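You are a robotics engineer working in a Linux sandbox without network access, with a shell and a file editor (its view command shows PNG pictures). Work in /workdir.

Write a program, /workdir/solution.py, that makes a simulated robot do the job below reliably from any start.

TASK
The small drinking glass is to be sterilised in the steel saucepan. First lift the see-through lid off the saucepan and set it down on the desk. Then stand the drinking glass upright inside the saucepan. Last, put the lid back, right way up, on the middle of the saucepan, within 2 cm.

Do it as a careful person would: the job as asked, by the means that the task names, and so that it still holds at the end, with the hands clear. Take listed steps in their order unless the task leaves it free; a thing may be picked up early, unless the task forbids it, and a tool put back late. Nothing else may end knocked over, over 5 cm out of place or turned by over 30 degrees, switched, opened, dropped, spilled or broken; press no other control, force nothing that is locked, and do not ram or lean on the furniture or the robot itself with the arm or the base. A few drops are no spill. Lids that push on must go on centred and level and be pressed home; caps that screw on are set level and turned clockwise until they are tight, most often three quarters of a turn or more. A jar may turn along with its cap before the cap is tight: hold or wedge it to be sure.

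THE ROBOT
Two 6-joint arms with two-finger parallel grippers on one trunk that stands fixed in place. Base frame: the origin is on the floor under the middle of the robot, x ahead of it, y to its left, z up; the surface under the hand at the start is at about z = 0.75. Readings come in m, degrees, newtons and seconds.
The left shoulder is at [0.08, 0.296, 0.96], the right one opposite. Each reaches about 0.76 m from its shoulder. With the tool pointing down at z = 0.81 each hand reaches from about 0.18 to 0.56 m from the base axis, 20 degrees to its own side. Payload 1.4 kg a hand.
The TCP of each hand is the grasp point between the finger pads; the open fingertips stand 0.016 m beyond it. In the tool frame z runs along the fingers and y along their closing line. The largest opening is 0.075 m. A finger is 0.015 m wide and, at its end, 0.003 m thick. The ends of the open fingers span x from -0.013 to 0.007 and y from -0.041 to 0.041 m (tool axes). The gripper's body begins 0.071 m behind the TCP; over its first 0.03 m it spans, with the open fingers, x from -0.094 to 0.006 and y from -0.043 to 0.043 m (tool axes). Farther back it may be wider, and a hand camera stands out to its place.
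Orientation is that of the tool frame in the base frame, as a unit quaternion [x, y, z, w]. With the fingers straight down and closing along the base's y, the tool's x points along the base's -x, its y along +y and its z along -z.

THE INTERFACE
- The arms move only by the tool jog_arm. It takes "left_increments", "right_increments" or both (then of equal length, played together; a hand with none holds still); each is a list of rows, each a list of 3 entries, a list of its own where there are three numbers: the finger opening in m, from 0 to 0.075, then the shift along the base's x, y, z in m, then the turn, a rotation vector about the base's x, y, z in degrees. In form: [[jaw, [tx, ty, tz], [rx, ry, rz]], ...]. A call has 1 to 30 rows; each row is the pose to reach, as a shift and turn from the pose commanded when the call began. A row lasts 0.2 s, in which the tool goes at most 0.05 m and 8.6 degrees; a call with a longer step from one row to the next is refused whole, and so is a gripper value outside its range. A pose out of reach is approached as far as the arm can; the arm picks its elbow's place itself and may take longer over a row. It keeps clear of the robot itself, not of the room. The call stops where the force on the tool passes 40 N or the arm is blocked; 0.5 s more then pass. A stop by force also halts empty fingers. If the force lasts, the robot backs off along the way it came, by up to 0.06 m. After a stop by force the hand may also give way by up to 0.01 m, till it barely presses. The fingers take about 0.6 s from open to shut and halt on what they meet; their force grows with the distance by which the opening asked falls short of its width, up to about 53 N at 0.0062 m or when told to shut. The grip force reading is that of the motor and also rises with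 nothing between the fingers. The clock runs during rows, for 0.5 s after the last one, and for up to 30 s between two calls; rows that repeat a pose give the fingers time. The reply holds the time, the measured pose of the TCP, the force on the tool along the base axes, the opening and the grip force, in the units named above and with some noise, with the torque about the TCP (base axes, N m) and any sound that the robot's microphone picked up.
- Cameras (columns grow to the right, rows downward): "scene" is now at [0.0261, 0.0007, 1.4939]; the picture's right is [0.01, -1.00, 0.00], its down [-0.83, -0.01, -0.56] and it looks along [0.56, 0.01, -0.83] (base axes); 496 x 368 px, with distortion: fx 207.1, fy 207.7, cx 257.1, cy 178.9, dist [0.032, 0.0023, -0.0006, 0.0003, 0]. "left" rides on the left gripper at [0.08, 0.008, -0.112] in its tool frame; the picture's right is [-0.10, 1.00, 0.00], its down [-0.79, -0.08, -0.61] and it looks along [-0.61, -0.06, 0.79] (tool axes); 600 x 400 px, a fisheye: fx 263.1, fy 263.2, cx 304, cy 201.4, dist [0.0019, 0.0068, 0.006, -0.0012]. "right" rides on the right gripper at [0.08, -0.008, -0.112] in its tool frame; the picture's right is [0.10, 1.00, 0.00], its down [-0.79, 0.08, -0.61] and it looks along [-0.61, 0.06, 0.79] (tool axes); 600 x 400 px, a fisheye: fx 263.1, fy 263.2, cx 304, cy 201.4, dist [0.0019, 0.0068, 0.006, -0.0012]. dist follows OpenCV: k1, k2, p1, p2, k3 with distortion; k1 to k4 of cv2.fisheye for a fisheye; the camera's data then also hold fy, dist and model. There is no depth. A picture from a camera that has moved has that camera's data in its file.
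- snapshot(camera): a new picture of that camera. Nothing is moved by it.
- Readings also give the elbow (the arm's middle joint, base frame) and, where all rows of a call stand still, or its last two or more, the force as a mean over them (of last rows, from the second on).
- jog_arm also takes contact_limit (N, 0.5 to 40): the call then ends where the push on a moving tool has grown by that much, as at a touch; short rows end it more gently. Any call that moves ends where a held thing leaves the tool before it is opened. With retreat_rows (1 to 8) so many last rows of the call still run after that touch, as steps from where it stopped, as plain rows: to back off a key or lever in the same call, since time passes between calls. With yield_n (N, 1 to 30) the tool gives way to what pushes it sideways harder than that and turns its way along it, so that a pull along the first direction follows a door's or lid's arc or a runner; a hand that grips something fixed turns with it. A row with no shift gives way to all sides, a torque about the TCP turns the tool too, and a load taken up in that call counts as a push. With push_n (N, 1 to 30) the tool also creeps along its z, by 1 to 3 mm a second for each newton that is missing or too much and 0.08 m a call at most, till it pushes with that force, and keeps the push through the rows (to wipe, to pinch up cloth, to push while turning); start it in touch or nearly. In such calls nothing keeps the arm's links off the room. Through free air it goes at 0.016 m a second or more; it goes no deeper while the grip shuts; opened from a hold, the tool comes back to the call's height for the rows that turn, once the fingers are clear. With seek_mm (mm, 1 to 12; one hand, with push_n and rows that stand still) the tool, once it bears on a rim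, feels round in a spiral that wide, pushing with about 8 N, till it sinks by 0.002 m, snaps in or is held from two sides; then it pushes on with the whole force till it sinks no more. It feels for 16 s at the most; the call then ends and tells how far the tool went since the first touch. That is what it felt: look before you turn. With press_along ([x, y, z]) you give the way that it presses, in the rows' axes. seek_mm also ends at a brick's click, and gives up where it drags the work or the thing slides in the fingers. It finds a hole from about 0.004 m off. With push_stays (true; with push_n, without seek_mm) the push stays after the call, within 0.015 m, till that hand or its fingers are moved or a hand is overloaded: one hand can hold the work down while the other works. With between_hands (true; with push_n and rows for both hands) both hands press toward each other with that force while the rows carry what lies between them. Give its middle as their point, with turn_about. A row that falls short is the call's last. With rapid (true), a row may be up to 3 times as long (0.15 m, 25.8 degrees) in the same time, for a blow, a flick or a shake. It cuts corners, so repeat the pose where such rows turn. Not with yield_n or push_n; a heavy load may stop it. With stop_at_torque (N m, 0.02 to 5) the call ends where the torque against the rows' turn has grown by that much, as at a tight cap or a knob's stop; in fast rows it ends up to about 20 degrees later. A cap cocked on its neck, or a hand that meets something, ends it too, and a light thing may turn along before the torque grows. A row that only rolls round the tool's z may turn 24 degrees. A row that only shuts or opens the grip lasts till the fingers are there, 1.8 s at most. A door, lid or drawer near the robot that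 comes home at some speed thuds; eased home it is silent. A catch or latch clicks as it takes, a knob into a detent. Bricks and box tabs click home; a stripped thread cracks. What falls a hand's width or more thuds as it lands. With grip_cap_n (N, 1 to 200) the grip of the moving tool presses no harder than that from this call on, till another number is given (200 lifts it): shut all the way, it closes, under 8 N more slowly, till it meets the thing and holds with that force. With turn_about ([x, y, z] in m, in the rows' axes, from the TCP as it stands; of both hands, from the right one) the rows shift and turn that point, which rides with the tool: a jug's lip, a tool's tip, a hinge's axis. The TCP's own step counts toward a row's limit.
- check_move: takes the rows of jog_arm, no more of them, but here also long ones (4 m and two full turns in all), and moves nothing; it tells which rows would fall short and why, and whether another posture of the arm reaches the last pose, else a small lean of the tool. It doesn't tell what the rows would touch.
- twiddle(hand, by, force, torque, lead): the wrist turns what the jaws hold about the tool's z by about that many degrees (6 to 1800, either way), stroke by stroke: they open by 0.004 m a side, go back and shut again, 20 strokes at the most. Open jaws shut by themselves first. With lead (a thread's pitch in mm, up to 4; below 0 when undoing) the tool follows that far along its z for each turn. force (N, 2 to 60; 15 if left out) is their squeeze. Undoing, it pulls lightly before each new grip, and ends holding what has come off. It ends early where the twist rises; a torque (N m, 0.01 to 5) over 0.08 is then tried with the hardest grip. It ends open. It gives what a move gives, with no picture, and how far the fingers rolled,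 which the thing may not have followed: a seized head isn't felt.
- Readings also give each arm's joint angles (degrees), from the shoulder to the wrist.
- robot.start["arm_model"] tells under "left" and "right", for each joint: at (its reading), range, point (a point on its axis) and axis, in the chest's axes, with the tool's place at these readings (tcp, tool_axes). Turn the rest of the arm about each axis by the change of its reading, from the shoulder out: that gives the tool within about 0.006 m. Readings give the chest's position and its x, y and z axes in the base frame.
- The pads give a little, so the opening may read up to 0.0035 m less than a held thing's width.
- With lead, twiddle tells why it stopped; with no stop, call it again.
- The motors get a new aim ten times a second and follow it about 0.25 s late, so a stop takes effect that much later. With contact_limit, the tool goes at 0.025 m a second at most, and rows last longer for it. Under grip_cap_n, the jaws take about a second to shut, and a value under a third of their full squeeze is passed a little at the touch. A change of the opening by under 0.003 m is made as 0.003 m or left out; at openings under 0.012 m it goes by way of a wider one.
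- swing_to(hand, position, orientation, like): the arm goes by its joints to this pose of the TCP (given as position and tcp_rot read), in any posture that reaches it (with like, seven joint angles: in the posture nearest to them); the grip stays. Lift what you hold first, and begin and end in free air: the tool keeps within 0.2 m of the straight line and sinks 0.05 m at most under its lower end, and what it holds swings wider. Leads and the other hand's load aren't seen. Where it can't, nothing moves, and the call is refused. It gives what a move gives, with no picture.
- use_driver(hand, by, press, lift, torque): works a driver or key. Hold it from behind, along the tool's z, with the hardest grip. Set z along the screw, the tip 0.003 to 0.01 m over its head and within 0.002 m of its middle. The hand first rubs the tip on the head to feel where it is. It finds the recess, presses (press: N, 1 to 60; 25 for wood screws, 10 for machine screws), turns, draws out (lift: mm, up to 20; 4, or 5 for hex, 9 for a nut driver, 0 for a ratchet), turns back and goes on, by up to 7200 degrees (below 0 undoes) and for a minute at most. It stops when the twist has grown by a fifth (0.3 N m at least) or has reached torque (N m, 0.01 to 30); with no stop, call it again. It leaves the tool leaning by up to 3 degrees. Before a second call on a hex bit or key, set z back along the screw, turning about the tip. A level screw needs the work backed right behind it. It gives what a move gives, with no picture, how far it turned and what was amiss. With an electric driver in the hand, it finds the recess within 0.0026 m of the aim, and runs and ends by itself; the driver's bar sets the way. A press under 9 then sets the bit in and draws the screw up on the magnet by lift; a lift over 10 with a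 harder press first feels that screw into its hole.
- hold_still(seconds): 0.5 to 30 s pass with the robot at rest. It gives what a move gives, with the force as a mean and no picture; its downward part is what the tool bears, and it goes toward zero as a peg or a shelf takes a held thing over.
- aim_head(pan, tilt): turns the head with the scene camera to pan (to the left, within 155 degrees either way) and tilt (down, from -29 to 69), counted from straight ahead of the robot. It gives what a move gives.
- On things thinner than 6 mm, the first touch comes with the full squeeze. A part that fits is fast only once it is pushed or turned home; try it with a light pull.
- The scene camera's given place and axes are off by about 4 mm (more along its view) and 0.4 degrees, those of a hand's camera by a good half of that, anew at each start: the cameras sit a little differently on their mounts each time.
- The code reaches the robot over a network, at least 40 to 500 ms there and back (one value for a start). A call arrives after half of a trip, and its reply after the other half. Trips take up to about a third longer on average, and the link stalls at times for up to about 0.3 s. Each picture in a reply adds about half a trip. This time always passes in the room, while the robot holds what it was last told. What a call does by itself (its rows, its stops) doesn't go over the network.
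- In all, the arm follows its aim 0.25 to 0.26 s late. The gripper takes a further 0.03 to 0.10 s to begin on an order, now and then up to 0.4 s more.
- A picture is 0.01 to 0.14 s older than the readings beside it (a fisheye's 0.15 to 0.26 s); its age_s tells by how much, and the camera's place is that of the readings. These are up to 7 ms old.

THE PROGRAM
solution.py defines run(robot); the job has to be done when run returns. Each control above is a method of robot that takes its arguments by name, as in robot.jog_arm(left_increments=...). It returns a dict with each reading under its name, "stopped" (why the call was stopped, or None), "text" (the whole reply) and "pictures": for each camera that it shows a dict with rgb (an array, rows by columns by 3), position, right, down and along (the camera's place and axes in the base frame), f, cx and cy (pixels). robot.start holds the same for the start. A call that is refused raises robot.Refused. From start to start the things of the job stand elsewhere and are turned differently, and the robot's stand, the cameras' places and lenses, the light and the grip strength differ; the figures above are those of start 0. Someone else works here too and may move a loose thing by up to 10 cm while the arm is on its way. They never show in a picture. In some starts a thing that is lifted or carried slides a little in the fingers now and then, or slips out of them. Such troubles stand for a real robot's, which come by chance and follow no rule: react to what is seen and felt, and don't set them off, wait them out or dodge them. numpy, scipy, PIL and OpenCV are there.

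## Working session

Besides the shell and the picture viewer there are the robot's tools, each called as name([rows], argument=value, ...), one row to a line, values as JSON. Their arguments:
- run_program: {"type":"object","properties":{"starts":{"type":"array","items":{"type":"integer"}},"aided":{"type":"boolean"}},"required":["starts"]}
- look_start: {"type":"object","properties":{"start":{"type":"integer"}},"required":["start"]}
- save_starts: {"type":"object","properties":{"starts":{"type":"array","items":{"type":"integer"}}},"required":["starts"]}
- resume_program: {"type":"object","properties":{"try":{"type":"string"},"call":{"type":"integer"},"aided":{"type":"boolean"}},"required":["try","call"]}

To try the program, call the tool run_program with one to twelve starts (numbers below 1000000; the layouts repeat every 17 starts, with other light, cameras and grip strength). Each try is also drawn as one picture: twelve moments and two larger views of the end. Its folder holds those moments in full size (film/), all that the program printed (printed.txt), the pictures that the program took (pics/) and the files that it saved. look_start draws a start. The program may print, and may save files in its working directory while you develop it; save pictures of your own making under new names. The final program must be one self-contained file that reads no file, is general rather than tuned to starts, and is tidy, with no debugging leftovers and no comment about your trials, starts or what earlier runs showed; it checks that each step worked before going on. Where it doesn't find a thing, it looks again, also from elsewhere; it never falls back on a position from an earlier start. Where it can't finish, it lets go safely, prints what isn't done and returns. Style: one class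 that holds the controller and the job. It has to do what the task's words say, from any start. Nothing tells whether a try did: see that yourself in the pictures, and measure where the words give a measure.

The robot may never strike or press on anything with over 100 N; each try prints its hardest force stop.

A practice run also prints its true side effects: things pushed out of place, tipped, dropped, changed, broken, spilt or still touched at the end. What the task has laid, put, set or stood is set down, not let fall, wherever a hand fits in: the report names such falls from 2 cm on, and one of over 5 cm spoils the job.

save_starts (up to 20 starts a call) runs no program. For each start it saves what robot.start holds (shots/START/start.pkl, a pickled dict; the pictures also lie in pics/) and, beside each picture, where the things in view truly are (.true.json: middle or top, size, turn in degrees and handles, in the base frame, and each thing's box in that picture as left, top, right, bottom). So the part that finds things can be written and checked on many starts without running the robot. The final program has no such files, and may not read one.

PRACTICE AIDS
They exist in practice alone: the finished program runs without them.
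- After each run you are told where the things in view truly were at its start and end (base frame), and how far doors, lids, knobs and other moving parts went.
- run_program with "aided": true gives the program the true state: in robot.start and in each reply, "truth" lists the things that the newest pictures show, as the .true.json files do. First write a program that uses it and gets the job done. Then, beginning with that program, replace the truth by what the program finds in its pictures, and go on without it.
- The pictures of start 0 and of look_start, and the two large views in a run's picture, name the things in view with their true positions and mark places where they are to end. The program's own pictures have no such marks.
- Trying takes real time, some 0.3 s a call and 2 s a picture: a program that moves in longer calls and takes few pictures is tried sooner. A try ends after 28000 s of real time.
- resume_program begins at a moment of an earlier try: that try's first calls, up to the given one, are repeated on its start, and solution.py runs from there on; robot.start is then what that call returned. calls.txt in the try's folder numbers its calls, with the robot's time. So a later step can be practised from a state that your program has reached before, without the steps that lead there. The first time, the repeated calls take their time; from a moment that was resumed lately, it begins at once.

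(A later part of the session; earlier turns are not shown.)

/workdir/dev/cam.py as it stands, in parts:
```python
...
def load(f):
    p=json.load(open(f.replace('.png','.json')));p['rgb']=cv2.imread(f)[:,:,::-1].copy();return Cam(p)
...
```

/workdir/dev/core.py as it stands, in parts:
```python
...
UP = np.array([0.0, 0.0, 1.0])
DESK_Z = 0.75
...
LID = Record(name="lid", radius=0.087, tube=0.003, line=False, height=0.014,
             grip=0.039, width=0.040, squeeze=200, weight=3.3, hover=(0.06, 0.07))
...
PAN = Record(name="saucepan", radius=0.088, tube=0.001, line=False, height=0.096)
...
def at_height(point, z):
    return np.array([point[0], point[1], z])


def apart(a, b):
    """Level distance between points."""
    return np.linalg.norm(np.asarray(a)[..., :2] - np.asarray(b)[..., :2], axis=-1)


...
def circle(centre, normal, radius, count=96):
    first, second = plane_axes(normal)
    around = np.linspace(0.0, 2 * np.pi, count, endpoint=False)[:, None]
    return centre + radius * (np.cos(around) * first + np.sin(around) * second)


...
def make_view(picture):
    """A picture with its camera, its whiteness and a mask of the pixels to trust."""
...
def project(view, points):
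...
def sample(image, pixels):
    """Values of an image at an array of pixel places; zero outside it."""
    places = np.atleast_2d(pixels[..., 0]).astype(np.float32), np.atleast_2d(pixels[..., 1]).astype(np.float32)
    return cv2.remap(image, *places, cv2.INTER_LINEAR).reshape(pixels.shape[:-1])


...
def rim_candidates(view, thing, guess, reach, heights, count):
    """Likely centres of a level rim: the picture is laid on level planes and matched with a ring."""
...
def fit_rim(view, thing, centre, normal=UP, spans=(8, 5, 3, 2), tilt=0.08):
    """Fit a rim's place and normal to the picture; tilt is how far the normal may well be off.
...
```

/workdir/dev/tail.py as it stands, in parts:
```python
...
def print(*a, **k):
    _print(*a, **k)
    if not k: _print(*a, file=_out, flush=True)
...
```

```bash
cd /workdir && cat dev/core.py | sed -n 421,1000p
```

```text
        return tubes

    def stance(self, hand, lean, point, ways, obstacles, opening=OPEN):
        """The best heading for a hand of this lean at a point, and its cost.

        ways are the places (back, up) from the point that the hand has to reach as well.
        """
        arm, turns = self.arms[hand], tool_turn(self.bearing(hand, point) + SWINGS, lean)
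        places = np.array([stand_off(point, turns, back, up) for back, up in ((0.0, 0.0), *ways)])
        angles, miss = joint_angles(arm, places.reshape(-1, 3), Rotation.concatenate([turns] * len(places)))
        room = np.degrees(np.minimum(angles - arm.limits[:, 0], arm.limits[:, 1] - angles).min(1))
        strain = ((np.maximum(0.0, 20 - room) / 12) ** 2 + (np.maximum(0.0, 58 - np.degrees(angles[:, 2])) / 14) ** 2
                  + 100 * (miss > 0.002)).reshape(len(places), -1).max(0)
        outline = places[:, :, None] + hand_points(opening) @ turns.as_matrix().transpose(0, 2, 1)
        gap = np.minimum(clearance(outline, obstacles), outline[..., 2].min(-1) - DESK_Z).min(0)
        cost = (((lean - 24) / 18) ** 2 + (SWINGS / 40) ** 2 + strain
                + (np.maximum(0.0, 0.025 - gap) / 0.008) ** 2 + 100 * (gap < -0.004))
        for failed in self.failed_stances:
            if failed.hand == hand and apart(failed.point, point) < 0.02:
                cost += 0.8 * (np.abs(SWINGS - failed.swing) < 10)
        best = cost.argmin()
        return Record(hand=hand, lean=lean, swing=SWINGS[best], point=point, turn=turns[best], cost=cost[best])

    def stance_at(self, hand, lean, thing, rim):
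        """For taking the lid or the glass, or for setting it down, with its rim at this place."""
        point = rim + thing.grip * UP
        ways = (thing.hover, (0.0, 0.03), (0.04, TRAVEL_Z - point[2]))
        return self.stance(hand, lean, point, ways, self.obstacles(lid=thing is not LID, glass=thing is not GLASS))

    def stance_in_pan(self, hand, lean):
        """For standing the glass in the saucepan, in its middle or a little beyond or short of it."""
        outward = unit(at_height(self.pan - self.arms[hand].base, 0.0))
        middle = at_height(self.pan, DESK_Z + PAN_FLOOR + GLASS.height + GLASS.grip)
        options = []
        for beyond in (0.0, 0.01, -0.01, 0.02):
            option = self.stance(hand, lean, middle + beyond * outward, ((0.008, 0.05), (0.03, 0.11)),
                                 self.obstacles(glass=False), opening=0.066)
            option.cost += 40 * abs(beyond)
            options.append(option)
        return min(options, key=lambda option: option.cost)

    def stance_aside(self, hand, lean, thing):
        """For setting the lid or the glass down on a bare part of the desk."""
        spots = level_grid(np.array([0.5, 0.0, DESK_Z]), 0.7, 0.005)
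        bare = (sample(self.desk.brown, project(self.desk, spots)) > 0.11).astype(np.uint8)
        room = 0.005 * cv2.distanceTransform(bare, cv2.DIST_L2, 5)[::3, ::3].ravel() - thing.radius
        spots = spots[::3, ::3].reshape(-1, 3)
        obstacles = self.obstacles(lid=thing is not LID, glass=thing is not GLASS)
        room = np.minimum(room, clearance(spots[:, None], obstacles) - thing.radius)
        cost = ((np.maximum(0.0, 0.06 - room) / 0.02) ** 2 + ((apart(spots, self.arms[hand].base) - 0.34) / 0.1) ** 2
                + 3 * apart(spots, self.pan) + 300 * (room < 0.015))
        if thing is LID and self.glass is not None:
            cost += (np.maximum(0.0, 0.27 - apart(spots, self.glass)) / 0.05) ** 2
        options = []
        for _ in range(3):
            best = cost.argmin()
            options.append(self.stance_at(hand, lean, thing, spots[best] + thing.height * UP))
            options[-1].cost += cost[best] / 3
            cost[apart(spots, spots[best]) < 0.07] = np.inf
        return min(options, key=lambda option: option.cost)

    def stance_to_put(self, hand, lean, thing):
        """For putting a thing where the job wants it next."""
        if thing is GLASS:
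            return self.stance_in_pan(hand, lean)
        if self.glass_in:
            return self.stance_at(hand, lean, LID, self.pan + LID_SEAT * UP)
        return self.stance_aside(hand, lean, LID)

    def stance_to_take(self, thing, rim):
        """The hand and lean that serve best both for taking a thing and for putting it down."""
        takes = [self.stance_at(hand, lean, thing, rim) for hand in HANDS for lean in LEANS]
        return min(takes, key=lambda take: take.cost + (
            self.stance_to_put(take.hand, take.lean, thing).cost if take.cost < 100 else 1000))

    def adopt(self, stance):
        if stance.cost >= 100:
            raise RuntimeError(f"the {stance.hand} hand has no clear way to {stance.point.round(2)}")
        self.stance_in_use = stance
        return stance

    # ----- seeing -----

    def look(self, camera):
        view = make_view(self.send("snapshot", camera=camera)["pictures"][camera])
        if camera in HANDS:
            position, turn = self.pose(camera)
            mend = turn * self.reading(camera)[1].inv()
            view.position, view.turn = position + mend.apply(view.position - position), mend * view.turn
            for side in (-1, 1):
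                hide(view, position + turn.apply(finger_points(self.state[camera + "_gripper_width"], side)))
            hide(view, position + turn.apply([[x, y, z] for x in (-0.09, 0.01) for y in (-0.06, 0.0, 0.06)
                                              for z in (-0.068, -0.1)]))
        return view

    def level_by(self, hand, rim):
        """Learn the hand's true tilt from a rim that lies level, and mend the rim's place by it."""
        position, turn = self.pose(hand)
        mend = turn_between(rim.normal, UP)
        self.trim[hand] = (mend * turn).inv() * self.reading(hand)[1]
        rim.centre, rim.normal = position + mend.apply(rim.centre - position), UP

    def sight(self, hand, thing, guess, leeway):
        """Find a thing with a hand's camera, and make sure it is still where it was."""
        rim = find_rim(self.look(hand), thing, guess, 0.13)
        if rim is None:
            raise RuntimeError(f"the {hand} camera does not find the {thing.name}")
        if apart(rim.centre, guess) > leeway:
            raise RuntimeError(f"the {thing.name} is {100 * apart(rim.centre, guess):.0f} cm from where it was seen")
        return rim

    def sight_held(self, view):
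        """Find the held thing's rim and keep how it sits in the fingers."""
        position, turn = self.pose(self.held.hand)
        known = Record(centre=position + turn.apply(self.held.centre), normal=turn.apply(self.held.normal))
        rim = find_rim(view, self.held.thing, known.centre, 0.015, rise=0.012, support=0.4) or known
        self.held.centre, self.held.normal = turn.inv().apply([rim.centre - position, rim.normal])
        return rim

    def sight_pan_past_held(self, leeway):
        """Find the held thing and the saucepan in one picture."""
        view = self.look(self.held.hand)
        own = self.sight_held(view)
        if self.held.thing is LID:
            band = np.array([circle(own.centre + up * own.normal, own.normal, radius, 48)
                             for radius, up in ((0.09, 0.0), (0.078, 0.007), (0.078, -LID.height))])
            for index in range(48):
                hide(view, band[:, [index - 1, index]].reshape(-1, 3), margin=3)
            hide(view, np.concatenate([circle(own.centre + up * own.normal, own.normal, 0.02) for up in (0.016, 0.045)]))
        pan = find_rim(view, PAN, self.pan, 0.13)
        if pan is None:
            raise RuntimeError(f"the {self.held.hand} camera does not find the saucepan")
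        self.level_by(self.held.hand, pan)
        moved, self.pan = apart(pan.centre, self.pan), pan.centre
        if moved > leeway:
            raise RuntimeError(f"the saucepan is {100 * moved:.0f} cm from where it was seen")

    def read_desk(self, view):
        """Find saucepan, handle, lid and glass in a picture of the whole desk."""
        def rims(thing, count):
            z = DESK_Z + thing.height
            starts = rim_candidates(view, thing, np.array([0.5, 0.0, z]), 0.6, [0.0], count)
            fits = [fit_rim(view, thing, start, spans=(3, 2, 2, 1.5), tilt=0.01) for start in starts]
            rays = [fit.centre - view.position for fit in sorted(fits, key=lambda fit: -fit.share)
                    if fit.share > 0.7 and abs(fit.centre[2] - z) < 0.055]
            return [view.position + ray * (z - view.position[2]) / ray[2] for ray in rays]

        def brownness(centre, radius):
            return np.median(sample(view.brown, project(view, circle(centre, UP, radius))))

        pans = [rim for rim in rims(PAN, 6) if brownness(rim, 0.045) < 0.1]
        if not pans:
            return False
        self.pan, self.desk = pans[0], view
        ways = circle(np.zeros(3), UP, 1.0, 180)
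        stations = at_height(self.pan, DESK_Z + 0.085) + np.linspace(0.115, 0.24, 20)[:, None, None] * ways
        middle, *flanks = [sample(view.white, project(view, stations + side * np.cross(ways, UP)))
                           for side in (0.0, -0.025, 0.025)]
        self.handle = ways[np.clip(middle - np.mean(flanks, 0), -0.5, 0.5).mean(0).argmax()]
        lids = [rim for rim in rims(LID, 8) if brownness(rim, 0.055) > 0.1 and apart(rim, self.pan) > 0.15]
        self.lid = lids[0] if lids else self.pan + LID_SEAT * UP
        glasses = [rim for rim in rims(GLASS, 16)
                   if apart(rim, self.pan) > 0.1 and apart(rim, self.lid) > 0.1 and brownness(rim, 0.04) > 0.11]
        self.glass = glasses[0] if glasses else None
        return self.glass_in or self.glass is not None

    def survey(self):
        """With both hands out of the way, look over the desk until all that is needed is found."""
        for hand in HANDS:
            self.park(hand)
        for pan, tilt in HEAD_AIMS:
            self.send("aim_head", pan=pan, tilt=tilt)
            if self.read_desk(self.look("scene")):
                return
        raise RuntimeError("the saucepan or the glass is not found")

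    # ----- handling -----

    def pick(self, thing, rim_centre):
        """Grasp a thing under the eye of the hand's camera and lift it clear."""
        stance = self.adopt(self.stance_to_take(thing, rim_centre))
        hand, turn = stance.hand, stance.turn
        hover = stand_off(stance.point, turn, *thing.hover)
        if hover[2] < TRAVEL_Z - 0.01:
            self.move(hand, at_height(hover, TRAVEL_Z), turn)
        self.move(hand, hover, turn)
        rim = self.sight(hand, thing, rim_centre, 0.04)
        self.level_by(hand, rim)
        self.move(hand, stand_off(rim.centre + thing.grip * UP, turn, *NEAR), turn, speed=0.06, within=0.005)
        rim = self.sight(hand, thing, rim.centre, 0.02)
        self.level_by(hand, rim)
        for _ in range(3):
            self.move(hand, stand_off(rim.centre + thing.grip * UP, turn, 0.002, 0.0), turn, speed=0.04, within=0.002)
            position, facing = self.pose(hand)
            if looks_into(position + facing.apply(EYE) - 0.005 * UP, rim):
                rim = self.sight(hand, thing, rim.centre, 0.015)
            if np.linalg.norm(stand_off(rim.centre + thing.grip * UP, turn, 0.002, 0.0) - position) < 0.004:
                break
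        else:
            raise RuntimeError(f"the fingers do not come to rest round the {thing.name}")
        self.set_fingers(hand, 0.0, thing.squeeze)
        if not self.is_gripping(hand, thing):
            raise RuntimeError(f"the fingers have missed the {thing.name}")
        centre, normal = facing.inv().apply([rim.centre - position, rim.normal])
        self.held = Record(hand=hand, lean=stance.lean, thing=thing, centre=centre, normal=normal, setbacks=0)
        self.move(hand, position + 0.026 * UP, turn, speed=0.025, within=0.006)
        self.sight_held(self.look(hand))

    def holding_pose(self, rim_centre, turn):
        """The hand's pose, close to this turn, that holds the thing level with its rim there."""
        turn = turn_between(turn.apply(self.held.normal), UP) * turn
        return rim_centre - turn.apply(self.held.centre), turn

    def carry(self, stance, back):
        """Take the held thing over all that stands on the desk, to above a stance and back from it."""
        self.rise(stance.hand)
        self.move(stance.hand, at_height(stand_off(stance.point, stance.turn, back, 0.0), TRAVEL_Z), stance.turn,
                  speed=0.12, within=0.008)

    def set_down(self, rim_centre, turn, opening=OPEN):
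        """Lower the held thing till it is borne, take its weight off the arm, let go and draw back."""
        hand, thing = self.held.hand, self.held.thing
        self.move(hand, *self.holding_pose(rim_centre + 0.02 * UP, turn), speed=0.04, within=0.003)
        for _ in range(3):
            self.sight_held(self.look(hand))
            position, turn = self.holding_pose(rim_centre, turn)
            if apart(position, self.pose(hand)[0]) < 0.003:
                break
            self.move(hand, position + 0.02 * UP, turn, speed=0.03, within=0.002)
        for height in np.arange(0.008, -0.03, -0.005):
            self.glide(hand, position + height * UP, turn, 0.02)
            if height < 0 and self.pose(hand)[0][2] - (position[2] + height) > 0.005:
                break
        else:
            raise RuntimeError(f"nothing bears the {thing.name}")
        position, turn = self.pose(hand)
        self.glide(hand, position - 0.002 * UP, turn, 0.003, borne=True)
        self.held = None
        self.set_fingers(hand, opening)
        self.move(hand, stand_off(position, turn, 0.006, 0.045), turn, speed=0.05)
        self.move(hand, stand_off(position, turn, *thing.hover), turn, speed=0.08)

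    # ----- the job -----

    def set_aside(self):
        """Set the held thing down on the desk."""
        hand, thing = self.held.hand, self.held.thing
        put = self.adopt(self.stance_aside(hand, self.held.lean, thing))
        spot = put.point - thing.grip * UP
        self.carry(put, 0.0)
        self.move(hand, *self.holding_pose(spot + 0.04 * UP, put.turn), speed=0.08)
        self.set_down(spot, put.turn)

    def stand_glass(self):
        """Stand the held glass in the open saucepan."""
        hand = self.held.hand
        put = self.adopt(self.stance_in_pan(hand, self.held.lean))
        offset = at_height(put.point - self.pan, PAN_FLOOR + GLASS.height - PAN.height)
        self.carry(put, 0.06)
        self.sight_pan_past_held(0.04)
        for back, up, within in ((0.03, 0.11, 0.006), (0.01, 0.05, 0.004)):
            rim = stand_off(self.pan + offset, put.turn, back, up)
            self.move(hand, *self.holding_pose(rim, put.turn), speed=0.06, within=within)
            self.sight_pan_past_held(0.02)
        self.set_down(self.pan + offset, put.turn, opening=0.069)
        glass = find_rim(self.look(hand), GLASS, self.pan + offset, 0.055, rise=0.012)
        if glass is None or angle(glass.normal, UP) > 12:
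            raise RuntimeError("the glass is not seen upright in the saucepan")
        self.glass_in = True

    def seat_lid(self):
        """Put the held lid on the middle of the saucepan."""
        hand = self.held.hand
        put = self.adopt(self.stance_to_put(hand, self.held.lean, LID))
        self.carry(put, 0.07)
        self.sight_pan_past_held(0.04)
        self.move(hand, *self.holding_pose(stand_off(self.pan, put.turn, 0.035, 0.045), put.turn), speed=0.04, within=0.003)
        self.sight_pan_past_held(0.02)
        self.move(hand, *self.holding_pose(self.pan + 0.032 * UP, put.turn), speed=0.03, within=0.003)
        self.set_down(self.pan + LID_SEAT * UP, put.turn)
        lid = self.sight(hand, LID, self.pan + LID_SEAT * UP, 0.015)
        if angle(lid.normal, UP) > 4:
            raise RuntimeError("the lid lies askew on the saucepan")
        self.lid_back = True

    def draw_back(self):
        """After a setback: open the fingers that hold nothing and raise both hands."""
        if self.held and not self.is_gripping(self.held.hand, self.held.thing):
            self.held = None
        for hand in HANDS:
            if not self.holds(hand) and self.opening[hand] < GLASS.width:
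                self.set_fingers(hand, 0.069)
            self.rise(hand)

    def advance(self):
        """Do the next step of the job; tell whether all is done."""
        self.draw_back()
        if not self.held:
            self.survey()
            if self.lid_back:
                return True
            if self.glass_in or apart(self.lid, self.pan) < 0.1:
                self.pick(LID, self.lid)
            else:
                self.pick(GLASS, self.glass)
        if self.held.setbacks > 1 or (self.held.thing is LID and not self.glass_in):
            self.set_aside()
        elif self.held.thing is GLASS:
            self.stand_glass()
        else:
            self.seat_lid()
        return False

    def run(self):
        for _ in range(ROUNDS):
            try:
                self.stance_in_use = None
                if self.advance():
                    print("Done: the glass stands in the saucepan and the lid is back on.")
                    return
            except (RuntimeError, self.robot.Refused) as setback:
                print(f"Setback: {setback}.")
                if self.stance_in_use:
                    self.failed_stances.append(self.stance_in_use)
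                if self.held:
                    self.held.setbacks += 1
        print("Not done.")


def run(robot):
    GlassIntoSaucepan(robot).run()
```

```bash
cd /workdir && cat dev/tail.py dev/show.py dev/mk.sh dev/t5.py; ls runs | tail -30
```

```text
# ---------------- development logging ----------------
import pickle, sys, time, traceback
np.set_printoptions(precision=4, suppress=True, linewidth=200)
LOG = []; MOVES = []
_out = open('log.txt', 'w')
def say(*a): print(*a, file=_out, flush=True)
_print = print
def print(*a, **k):
    _print(*a, **k)
    if not k: _print(*a, file=_out, flush=True)
_find_rim = find_rim
def find_rim(view, thing, guess, reach, rise=0.024, **k):
    r = _find_rim(view, thing, guess, reach, rise, **k)
    LOG[-1].setdefault('finds', []).append(dict(thing=thing.name, guess=guess.copy(), reach=reach, rise=rise, usable=np.packbits(view.usable > .5),
        vp=view.position.copy(), vq=view.turn.as_quat(), res=r and dict(vars(r))))
    say('    find', thing.name, 'None' if r is None else f'{r.centre} d={((r.centre-guess)*1000).round(1)} n={np.degrees(r.normal[:2]).round(1)} share {r.share:.2f} sup {r.support:.2f}')
    return r
class Dev(GlassIntoSaucepan):
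    ncall = 0
    def send(self, control, **a):
        self.ncall += 1
        r = super().send(control, **a)
        if r['stopped'] or 'out of reach' in r['text'] or 'sound' in r['text']:
            print('  !!', self.ncall, r['stopped'], [l[:150] for l in r['text'].split('\n') if 'reach' in l or 'sound' in l])
        return r
    def joints(self, hand, p, t): return joint_angles(self.arms[hand], p[None], t)[0][0]
    def glide(self, hand, position, turn, speed, **k):
        q0 = self.joints(hand, *self.reading(hand)); sag = self.lag[hand].copy()
        try: return super().glide(hand, position, turn, speed, **k)
        finally:
            p, t = self.pose(hand); q1 = self.joints(hand, *self.reading(hand)); qc = self.joints(hand, *self.aim[hand])
            who = [f.name for f in traceback.extract_stack()[-3:-1]]
            MOVES.append(dict(hand=hand, q0=q0, q1=q1, qc=qc, sag=sag, held=self.held and self.held.thing.name, who=who, speed=speed, arm=vars(self.arms[hand])))
            say(f'   #{self.ncall} {who[0][:8]}/{who[1][:8]} {hand[0]} at {p} err {((p-position)*1000).round(1)} {(t*turn.inv()).as_rotvec(degrees=True).round(1)} sag {np.degrees(sag[:4]).round(1)} el {np.degrees(q1[2]):.0f} F {self.state[hand+"_contact_force"]} w {self.state[hand+"_gripper_width"]}')
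    def set_fingers(self, hand, opening, squeeze=200):
        super().set_fingers(hand, opening, squeeze)
        say(f'  fingers#{self.ncall}', opening, self.state[hand+'_gripper_width'], self.state[hand+'_gripper_force'], self.reading(hand)[0])
    def look(self, camera):
        v = super().look(camera)
        names = [f.name for f in traceback.extract_stack()[:-1]]
        tag = '/'.join([n for n in names[max(i for i, n in enumerate(names) if n == 'run') + 1:] if n != 'advance'][:2])
        tr = {x['name']: x for x in self.state.get('truth') or [] if 'centre' in x}
        LOG.append(dict(tag=tag, cam=camera, call=self.ncall, pic=self.state['pictures'][camera], truth=tr, trim={h: self.trim[h].as_quat() for h in HANDS},
                        held=self.held and (self.held.thing.name, self.held.centre, self.held.normal),
                        st={k: x for k, x in self.state.items() if k not in ('pictures', 'text', 'arm_model', 'truth')}))
        say(f'  LOOK {len(LOG)-1} #{self.ncall} t={self.state["time_s"]}', tag, camera, [(n[-5:], x['centre'], x['tilt']) for n, x in tr.items() if 'sauce' in n or 'glass' in n])
        return v
    def read_desk(self, view):
        r = super().read_desk(view)
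        say('  desk', r, 'pan', self.pan, 'handle', None if self.handle is None else np.degrees(np.arctan2(self.handle[1], self.handle[0])).round(), 'lid', self.lid, 'glass', self.glass)
        return r
    def adopt(self, s):
        say('PLAN', s.hand, s.lean, int(s.swing), s.point.round(3).tolist(), round(float(s.cost), 1))
        return super().adopt(s)
def run(robot):
    try: Dev(robot).run()
    finally:
        pickle.dump(LOG, open('log.pkl', 'wb')); pickle.dump(MOVES, open('moves.pkl', 'wb'))
import sys,pickle,cv2,numpy as np
sys.path.insert(0,'dev')
import core
from core import *
log=pickle.load(open(sys.argv[1]+'/log.pkl','rb'))
sel=sys.argv[2:]
idx=[]
for s in sel:
    if s.replace('-','').isdigit():
        a=s.split('-');idx+=range(int(a[0]),int(a[-1])+1)
    else: idx+=[i for i,e in enumerate(log) if s in e['tag']]
if not sel: idx=range(len(log))
ims=[]
T={t.name:t for t in (LID,GLASS,PAN)}
for i in idx:
    if i>=len(log):continue
    e=log[i];im=np.ascontiguousarray(e['pic']['rgb'][:,:,::-1])
    x0,y0,w,h=(80,60,330,220) if e['cam']=='scene' else (60,0,480,320)
    W,H=660,440;S=W/w
    im=(255*(im/255.)**.7).astype(np.uint8)
    fs=e.get('finds',[])
    if fs:
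        u=np.unpackbits(fs[-1]['usable'])[:im.shape[0]*im.shape[1]].reshape(im.shape[:2])
        im[u==0]=im[u==0]*.75+np.array([40,0,0])
    im=cv2.resize(im[y0:y0+h,x0:x0+w],(W,H),interpolation=cv2.INTER_CUBIC)
    for f in fs:
        if f['res'] and f['thing'] in T:
            v=make_view(e['pic']);v.position=f['vp'];v.turn=Rotation.from_quat(f['vq']);t=T[f['thing']]
            for p in project(v,circle(f['res']['centre'],f['res']['normal'],t.radius+t.tube,40)):
                cv2.circle(im,tuple((((p-[x0,y0])+.5)*S).astype(int).tolist()),1,(0,255,0) if t is not PAN else (0,0,255),-1)
    cv2.putText(im,f"{i} {e['tag']} {e['cam']}",(5,H-10),0,.6,(0,255,255),1);ims.append(im)
while len(ims)%3:ims.append(ims[0]*0)
cv2.imwrite('dev/a.png',np.vstack([np.hstack(ims[i:i+3]) for i in range(0,len(ims),3)]))
cat dev/core.py dev/tail.py > solution.py
import sys,pickle,time,glob;sys.path.insert(0,'dev')
from core import *
np.set_printoptions(precision=3,suppress=True,linewidth=200)
f=lambda x:f'{x.hand[0]} {x.lean} {int(x.swing)} {x.point[:2].round(2)} {x.cost:.1f}'
for d in sorted(glob.glob('runs/005*')+glob.glob('runs/006*start29')+glob.glob('runs/006*start3?')):
    n=int(d.split('start')[1])%17
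    if len(sys.argv)>1 and str(n) not in sys.argv: continue
    e=pickle.load(open(d+'/log.pkl','rb'))[0]
    c=GlassIntoSaucepan(Record(start=pickle.load(open(f'shots/{n}/start.pkl','rb'))));t=time.time()
    ok=c.read_desk(make_view(e['pic']));out=[]
    a=c.stance_to_take(LID,c.lid);b=c.stance_to_put(a.hand,a.lean,LID);c.lid=b.point-LID.grip*UP;out+=[a,b]
    a=c.stance_to_take(GLASS,c.glass);b=c.stance_to_put(a.hand,a.lean,GLASS);c.glass=None;c.glass_in=True;out+=[a,b]
    a=c.stance_to_take(LID,c.lid);b=c.stance_to_put(a.hand,a.lean,LID);out+=[a,b]
    print(n,ok,' | '.join(map(f,out)),round(time.time()-t,1))
006_start11
006_start12
006_start15
006_start16
006_start29
006_start30
006_start31
006_start32
006_start33
006_start5
006_start8
007_start14
008_start0
009_start0
010_start0
010_start10
010_start11
010_start8
011_start1
011_start11
011_start12
011_start14
011_start15
011_start16
011_start2
011_start3
011_start4
011_start5
011_start7
011_start8
```

```bash
cd /workdir && grep -n -E "desk|PLAN|Setback|scene" runs/011_start2/log.txt | cut -c1-260 | head -20; echo; grep -n -E "desk|PLAN|Setback|scene" runs/011_start12/log.txt | cut -c1-260 | head -20
```

```text
3:  LOOK 0 #4 t=9.3 survey scene [('n lid', [0.41, 0.146, 0.865], 0), ('glass', [0.407, -0.082, 0.786], 0), ('cepan', [0.493, 0.15, 0.799], 0)]
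4:  desk True pan [0.4173 0.1449 0.846 ] handle -0.0 lid [0.4173 0.1449 0.85  ] glass [ 0.416  -0.0855  0.821 ]
5:PLAN left 25 0 [0.417, 0.145, 0.889] 0.0
19:PLAN left 25 0 [0.385, 0.41, 0.803] 0.3
42:  LOOK 7 #35 t=63.2 survey scene [('n lid', [0.385, 0.409, 0.779], 0), ('glass', [0.407, -0.082, 0.786], 0), ('cepan', [0.493, 0.15, 0.799], 0)]
43:  desk True pan [0.3483 0.3621 0.846 ] handle -52.0 lid [0.3483 0.3621 0.85  ] glass [ 0.4159 -0.0855  0.821 ]
44:PLAN left 25 0 [0.348, 0.362, 0.889] 0.0
48:Setback: the left camera does not find the lid.
50:  LOOK 9 #40 t=71.6 survey scene [('n lid', [0.385, 0.409, 0.779], 0), ('glass', [0.407, -0.082, 0.786], 0), ('cepan', [0.493, 0.15, 0.799], 0)]
51:  desk True pan [0.3483 0.3622 0.846 ] handle -52.0 lid [0.3483 0.3622 0.85  ] glass [ 0.416  -0.0854  0.821 ]
52:PLAN left 25 -16 [0.348, 0.362, 0.889] 0.2
56:Setback: the left camera does not find the lid.
58:  LOOK 11 #45 t=80.4 survey scene [('n lid', [0.385, 0.409, 0.779], 0), ('glass', [0.407, -0.082, 0.786], 0), ('cepan', [0.493, 0.15, 0.799], 0)]
59:  desk True pan [0.3483 0.3622 0.846 ] handle -52.0 lid [0.3483 0.3622 0.85  ] glass [ 0.4161 -0.0854  0.821 ]
60:PLAN left 25 16 [0.348, 0.362, 0.889] 0.2
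64:Setback: the left camera does not find the lid.
66:  LOOK 13 #50 t=88.6 survey scene [('n lid', [0.385, 0.409, 0.779], 0), ('glass', [0.407, -0.082, 0.786], 0), ('cepan', [0.493, 0.15, 0.799], 0)]
67:  desk True pan [0.3483 0.3621 0.846 ] handle -52.0 lid [0.3483 0.3621 0.85  ] glass [ 0.416  -0.0854  0.821 ]
68:PLAN left 25 -32 [0.348, 0.362, 0.889] 0.6
72:Setback: the left camera does not find the lid.

3:  LOOK 0 #4 t=8.9 survey scene [('n lid', [0.587, -0.06, 0.865], 0), ('glass', [0.418, -0.169, 0.786], 0), ('cepan', [0.601, 0.022, 0.799], 0)]
4:  desk True pan [ 0.5917 -0.0607  0.846 ] handle 78.0 lid [ 0.5917 -0.0607  0.85  ] glass [ 0.4224 -0.1705  0.821 ]
5:PLAN right 35 0 [0.592, -0.061, 0.889] 1.1
19:PLAN right 35 0 [0.385, -0.415, 0.803] 1.1
36:  LOOK 6 #30 t=58.0 survey scene [('n lid', [0.388, -0.411, 0.779], 0), ('glass', [0.418, -0.169, 0.786], 0), ('cepan', [0.601, 0.022, 0.799], 0)]
37:  desk True pan [ 0.5895 -0.0601  0.846 ] handle 78.0 lid [ 0.5895 -0.0601  0.85  ] glass [ 0.4226 -0.1707  0.821 ]
38:PLAN right 35 0 [0.59, -0.06, 0.889] 0.9
50:Setback: the fingers have missed the lid.
55:  LOOK 10 #44 t=85.5 survey scene [('n lid', [0.388, -0.411, 0.779], 0), ('glass', [0.418, -0.169, 0.786], 0), ('cepan', [0.601, 0.022, 0.799], 0)]
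56:  desk True pan [ 0.5896 -0.0603  0.846 ] handle 78.0 lid [ 0.5896 -0.0603  0.85  ] glass [ 0.4227 -0.1707  0.821 ]
57:PLAN right 40 -16 [0.59, -0.06, 0.889] 1.0
68:Setback: the fingers have missed the lid.
73:  LOOK 14 #57 t=111.9 survey scene [('n lid', [0.388, -0.411, 0.779], 0), ('glass', [0.418, -0.169, 0.786], 0), ('cepan', [0.601, 0.022, 0.799], 0)]
74:  desk True pan [ 0.5896 -0.0601  0.846 ] handle 78.0 lid [ 0.5896 -0.0601  0.85  ] glass [ 0.4228 -0.1706  0.821 ]
75:PLAN right 40 16 [0.59, -0.06, 0.889] 1.0
87:Setback: the fingers have missed the lid.
92:  LOOK 18 #71 t=139.7 survey scene [('n lid', [0.388, -0.411, 0.779], 0), ('glass', [0.418, -0.169, 0.786], 0), ('cepan', [0.601, 0.022, 0.799], 0)]
93:  desk True pan [ 0.5895 -0.0601  0.846 ] handle 78.0 lid [ 0.5895 -0.0601  0.85  ] glass [ 0.4227 -0.1708  0.821 ]
94:PLAN right 35 0 [0.59, -0.06, 0.889] 1.7
105:Setback: the fingers have missed the lid.
```

```bash
cd /workdir && cat > dev/sc.py <<'E'
import sys,pickle,cv2,numpy as np
ims=[]
for a in sys.argv[1:]:
    d,i=a.split(':');log=pickle.load(open('runs/'+d+'/log.pkl','rb'))
    e=[e for e in log if e['cam']=='scene'][int(i)]
    im=np.ascontiguousarray(e['pic']['rgb'][:,:,::-1]);ims.append(cv2.resize(im,None,fx=2,fy=2,interpolation=cv2.INTER_CUBIC))
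while len(ims)%2:ims.append(ims[0]*0)
cv2.imwrite('dev/a.png',np.vstack([np.hstack(ims[i:i+2]) for i in range(0,len(ims),2)]))
E
python dev/sc.py 011_start2:1 011_start12:1 011_start3:1 011_start4:2
```

```text
(no output)
```

View /workdir/dev/a.png

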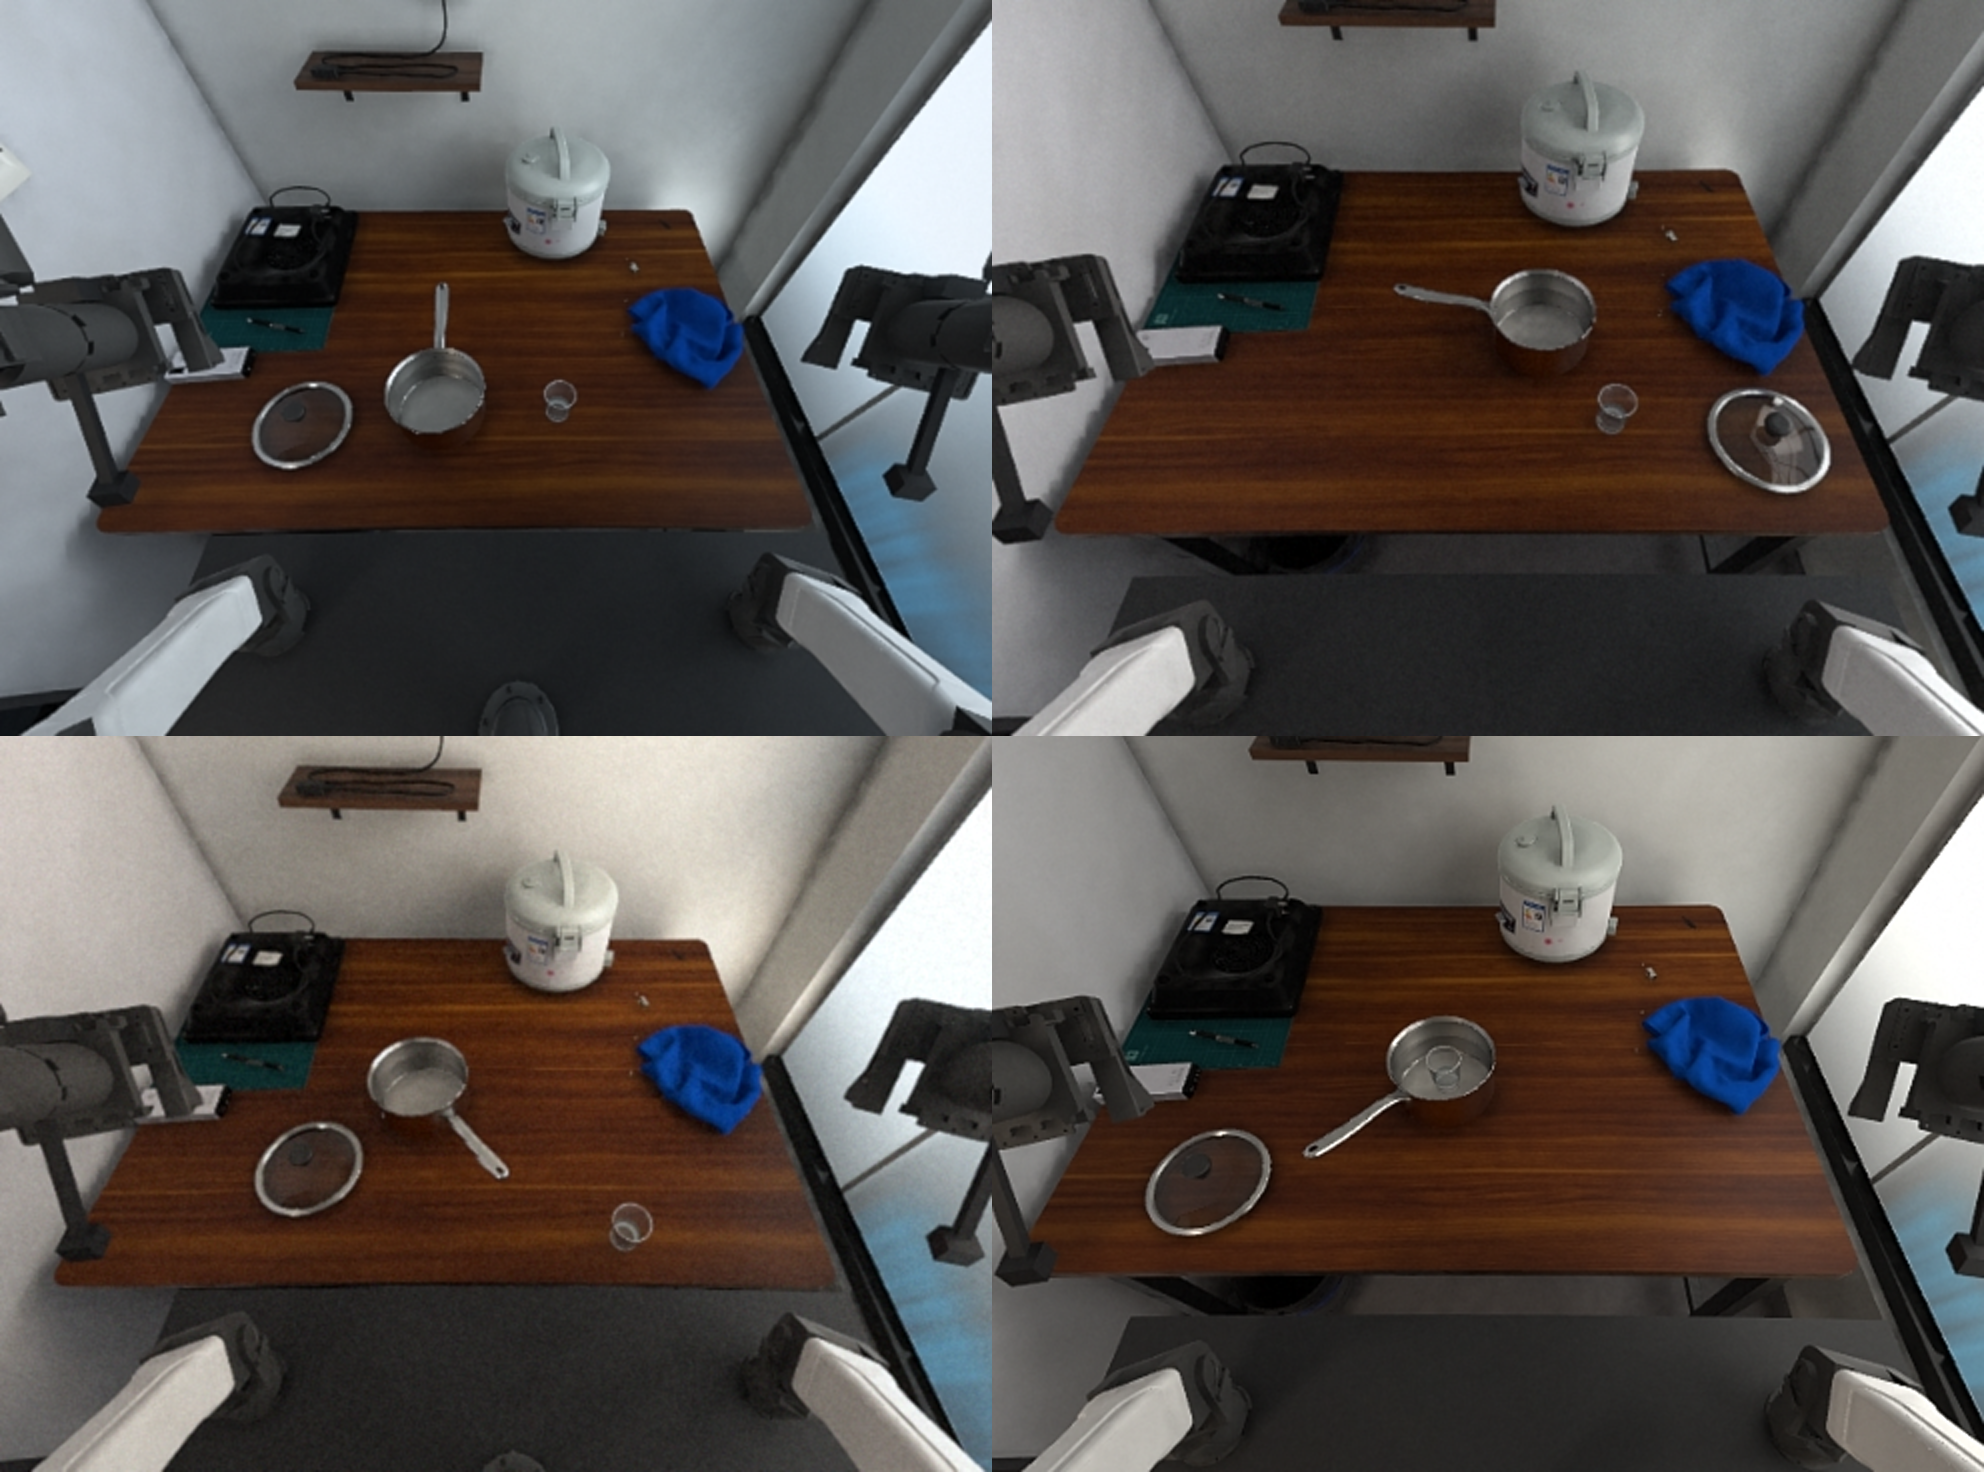

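```bash
cd /workdir && cat > dev/t8.py <<'E'
import sys,pickle,time,glob;sys.path.insert(0,'dev')
from core import *
np.set_printoptions(precision=3,suppress=True,linewidth=200)
S=[]
for f in sorted(glob.glob('runs/*/log.pkl')):
    try: log=pickle.load(open(f,'rb'))
    except Exception as x: continue
    last=None
    for e in log:
        if e.get('cam')=='scene' and e.get('truth') and len([k for k in e['truth'] if 'sauce' in k])==2:
            key=tuple(np.round(sum([x['centre'] for k,x in sorted(e['truth'].items()) if 'sauce' in k or 'glass' in k],[]),2))
            if key==last: continue
            last=key
            S.append(dict(run=f.split('/')[1],pic=e['pic'],truth=e['truth']))
print(len(S)); print(S[-1]['truth'].keys()); print({k:v for k,v in S[-1]['truth'].items() if 'sauce' in k})
pickle.dump(S,open('dev/scenes.pkl','wb'))
E
python dev/t8.py
```

```text
Traceback (most recent call last):
  File "/workdir/dev/t8.py", line 10, in <module>
    if e.get('cam')=='scene' and e.get('truth') and len([k for k in e['truth'] if 'sauce' in k])==2:
       ^^^^^
AttributeError: 'tuple' object has no attribute 'get'
```

```bash
cd /workdir && sed -i "s/if e.get('cam')=='scene'/if isinstance(e,dict) and e.get('cam')=='scene' and 'pic' in e/" dev/t8.py && python dev/t8.py
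```

```text
96
dict_keys(['saucepan lid', 'small glass', 'saucepan'])
{'saucepan lid': {'name': 'saucepan lid', 'centre': [0.538, 0.19, 0.865], 'size': [0.18, 0.18, 0.058], 'yaw': 111.0, 'tilt': 0, 'foot_top_z': [0.836, 0.895], 'handles': [[0.538, 0.19, 0.888]]}, 'saucepan': {'name': 'saucepan', 'centre': [0.535, 0.274, 0.799], 'size': [0.344, 0.178, 0.097], 'yaw': 93.0, 'tilt': 0, 'foot_top_z': [0.75, 0.847], 'handles': [[0.53, 0.383, 0.835]]}}
```

```bash
cd /workdir && cat > dev/t9.py <<'E'
import sys,pickle,time,glob;sys.path.insert(0,'dev')
from core import *
np.set_printoptions(precision=3,suppress=True,linewidth=200)
S=pickle.load(open('dev/scenes.pkl','rb'))
rows=[]
for s in S:
    view=make_view(s['pic']);T=s['truth']
    y=np.radians(T['saucepan']['yaw']);pan=np.array(T['saucepan']['centre'])-0.083*np.array([np.cos(y),np.sin(y),0]);pan[2]=.846
    lid=np.array(T['saucepan lid']['centre']);lid[2]-=.015
    on=apart(lid,pan)<.03
    for thing,count in ((PAN,6),(LID,8)):
        z=DESK_Z+thing.height
        starts=rim_candidates(view,thing,np.array([.5,0,z]),.6,[0.],count)
        seen=[]
        for st in starts:
            f=fit_rim(view,thing,st,spans=(3,2,2,1.5),tilt=.01)
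            ray=f.centre-view.position;c=view.position+ray*(z-view.position[2])/ray[2]
            if any(apart(c,x)<.01 for x in seen):continue
            seen.append(c)
            px=project(view,c)
            kind='pan+lid' if on and np.linalg.norm(px-project(view,pan))<6 else 'pan' if np.linalg.norm(px-project(view,pan))<6 else 'lid' if np.linalg.norm(px-project(view,lid))<6 else 'none'
            ways=circle(np.zeros(3),UP,1.,180)
            cp=view.position+ray*(.846-view.position[2])/ray[2]
            stn=at_height(cp,DESK_Z+.085)+np.linspace(.115,.24,20)[:,None,None]*ways
            m,*fl=[sample(view.white,project(view,stn+sd*np.cross(ways,UP))) for sd in (0,-.025,.025)]
            h=np.clip(m-np.maximum(*fl),-.5,.5).mean(0).max()
            w=lambda r,up=0:np.median(sample(view.white,project(view,circle(c+up*UP,UP,r))))
            knob=w(.008,.044)-w(.04,.044)
            inner=w(.05)-w(.125)
            rows.append((thing.name,kind,f.share,f.centre[2]-z,h,knob,inner,s['run']))
for t in ('saucepan','lid'):
  for k in ('pan+lid','pan','lid','none'):
    a=np.array([r[2:7] for r in rows if r[0]==t and r[1]==k and (k!='none' or r[2]>.45)])
    if len(a): print(t,k,len(a),'\n   share,dz,handle,knob,inner min',a.min(0),'p10',np.percentile(a,10,0),'med',np.median(a,0),'max',a.max(0))
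pickle.dump(rows,open('dev/rows.pkl','wb'))
E
python dev/t9.py
```

```text
saucepan pan+lid 58 
   share,dz,handle,knob,inner min [ 0.958  0.01   0.5   -0.557  1.145] p10 [ 0.979  0.018  0.5   -0.533  1.165] med [ 1.     0.026  0.5   -0.478  1.215] max [ 1.     0.042  0.5   -0.33   1.345]
saucepan pan 38 
   share,dz,handle,knob,inner min [ 0.938  0.002  0.5   -0.454  1.225] p10 [ 0.958  0.007  0.5   -0.434  1.246] med [ 1.     0.016  0.5   -0.33   1.313] max [ 1.     0.032  0.5   -0.124  1.382]
saucepan lid 34 
   share,dz,handle,knob,inner min [ 1.    -0.07   0.007 -0.242  0.347] p10 [ 1.    -0.068  0.026 -0.065  0.385] med [ 1.    -0.061  0.079 -0.025  0.468] max [ 1.    -0.051  0.488  0.035  0.518]
saucepan none 84 
   share,dz,handle,knob,inner min [ 0.458 -0.047  0.056 -0.229  0.215] p10 [ 0.469 -0.011  0.072 -0.069  1.309] med [0.5   0.004 0.087 0.082 1.401] max [0.573 0.03  0.392 0.215 1.558]
lid pan+lid 83 
   share,dz,handle,knob,inner min [ 0.406 -0.029  0.498 -0.594  0.942] p10 [ 0.479 -0.015  0.5   -0.532  1.068] med [ 0.542 -0.002  0.5   -0.349  1.141] max [1.    0.1   0.5   0.051 1.377]
lid pan 81 
   share,dz,handle,knob,inner min [ 0.427 -0.032  0.492 -0.484  1.098] p10 [ 0.469  0.002  0.5   -0.367  1.19 ] med [ 0.531  0.023  0.5   -0.248  1.254] max [1.    0.096 0.5   0.059 1.423]
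lid lid 38 
   share,dz,handle,knob,inner min [ 1.    -0.002  0.007 -0.186  0.302] p10 [ 1.     0.003  0.029 -0.031  0.386] med [1.    0.011 0.085 0.077 0.464] max [1.    0.022 0.489 0.194 0.515]
lid none 87 
   share,dz,handle,knob,inner min [ 0.458 -0.038  0.051 -0.121  0.844] p10 [ 0.458 -0.012  0.07  -0.04   0.961] med [0.49  0.01  0.086 0.024 1.27 ] max [0.625 0.046 0.29  0.148 1.593]
```

```bash
cd /workdir && cat > dev/t10.py <<'E'
import sys,pickle,time,glob;sys.path.insert(0,'dev')
from core import *
S=pickle.load(open('dev/scenes.pkl','rb'))
ims=[]
for s in S[36:]:
    view=make_view(s['pic']);T=s['truth']
    y=np.radians(T['saucepan']['yaw']);pan=np.array(T['saucepan']['centre'])-0.083*np.array([np.cos(y),np.sin(y),0]);pan[2]=.846
    u,v=project(view,pan).round().astype(int)
    im=cv2.resize(np.ascontiguousarray(s['pic']['rgb'][v-38:v+38,u-38:u+38,::-1]),(190,190),interpolation=cv2.INTER_CUBIC)
    ims.append(im)
cv2.imwrite('dev/a.png',np.vstack([np.hstack(ims[i:i+10]) for i in range(0,60,10)]))
E
python dev/t10.py
```

```text
(no output)
```

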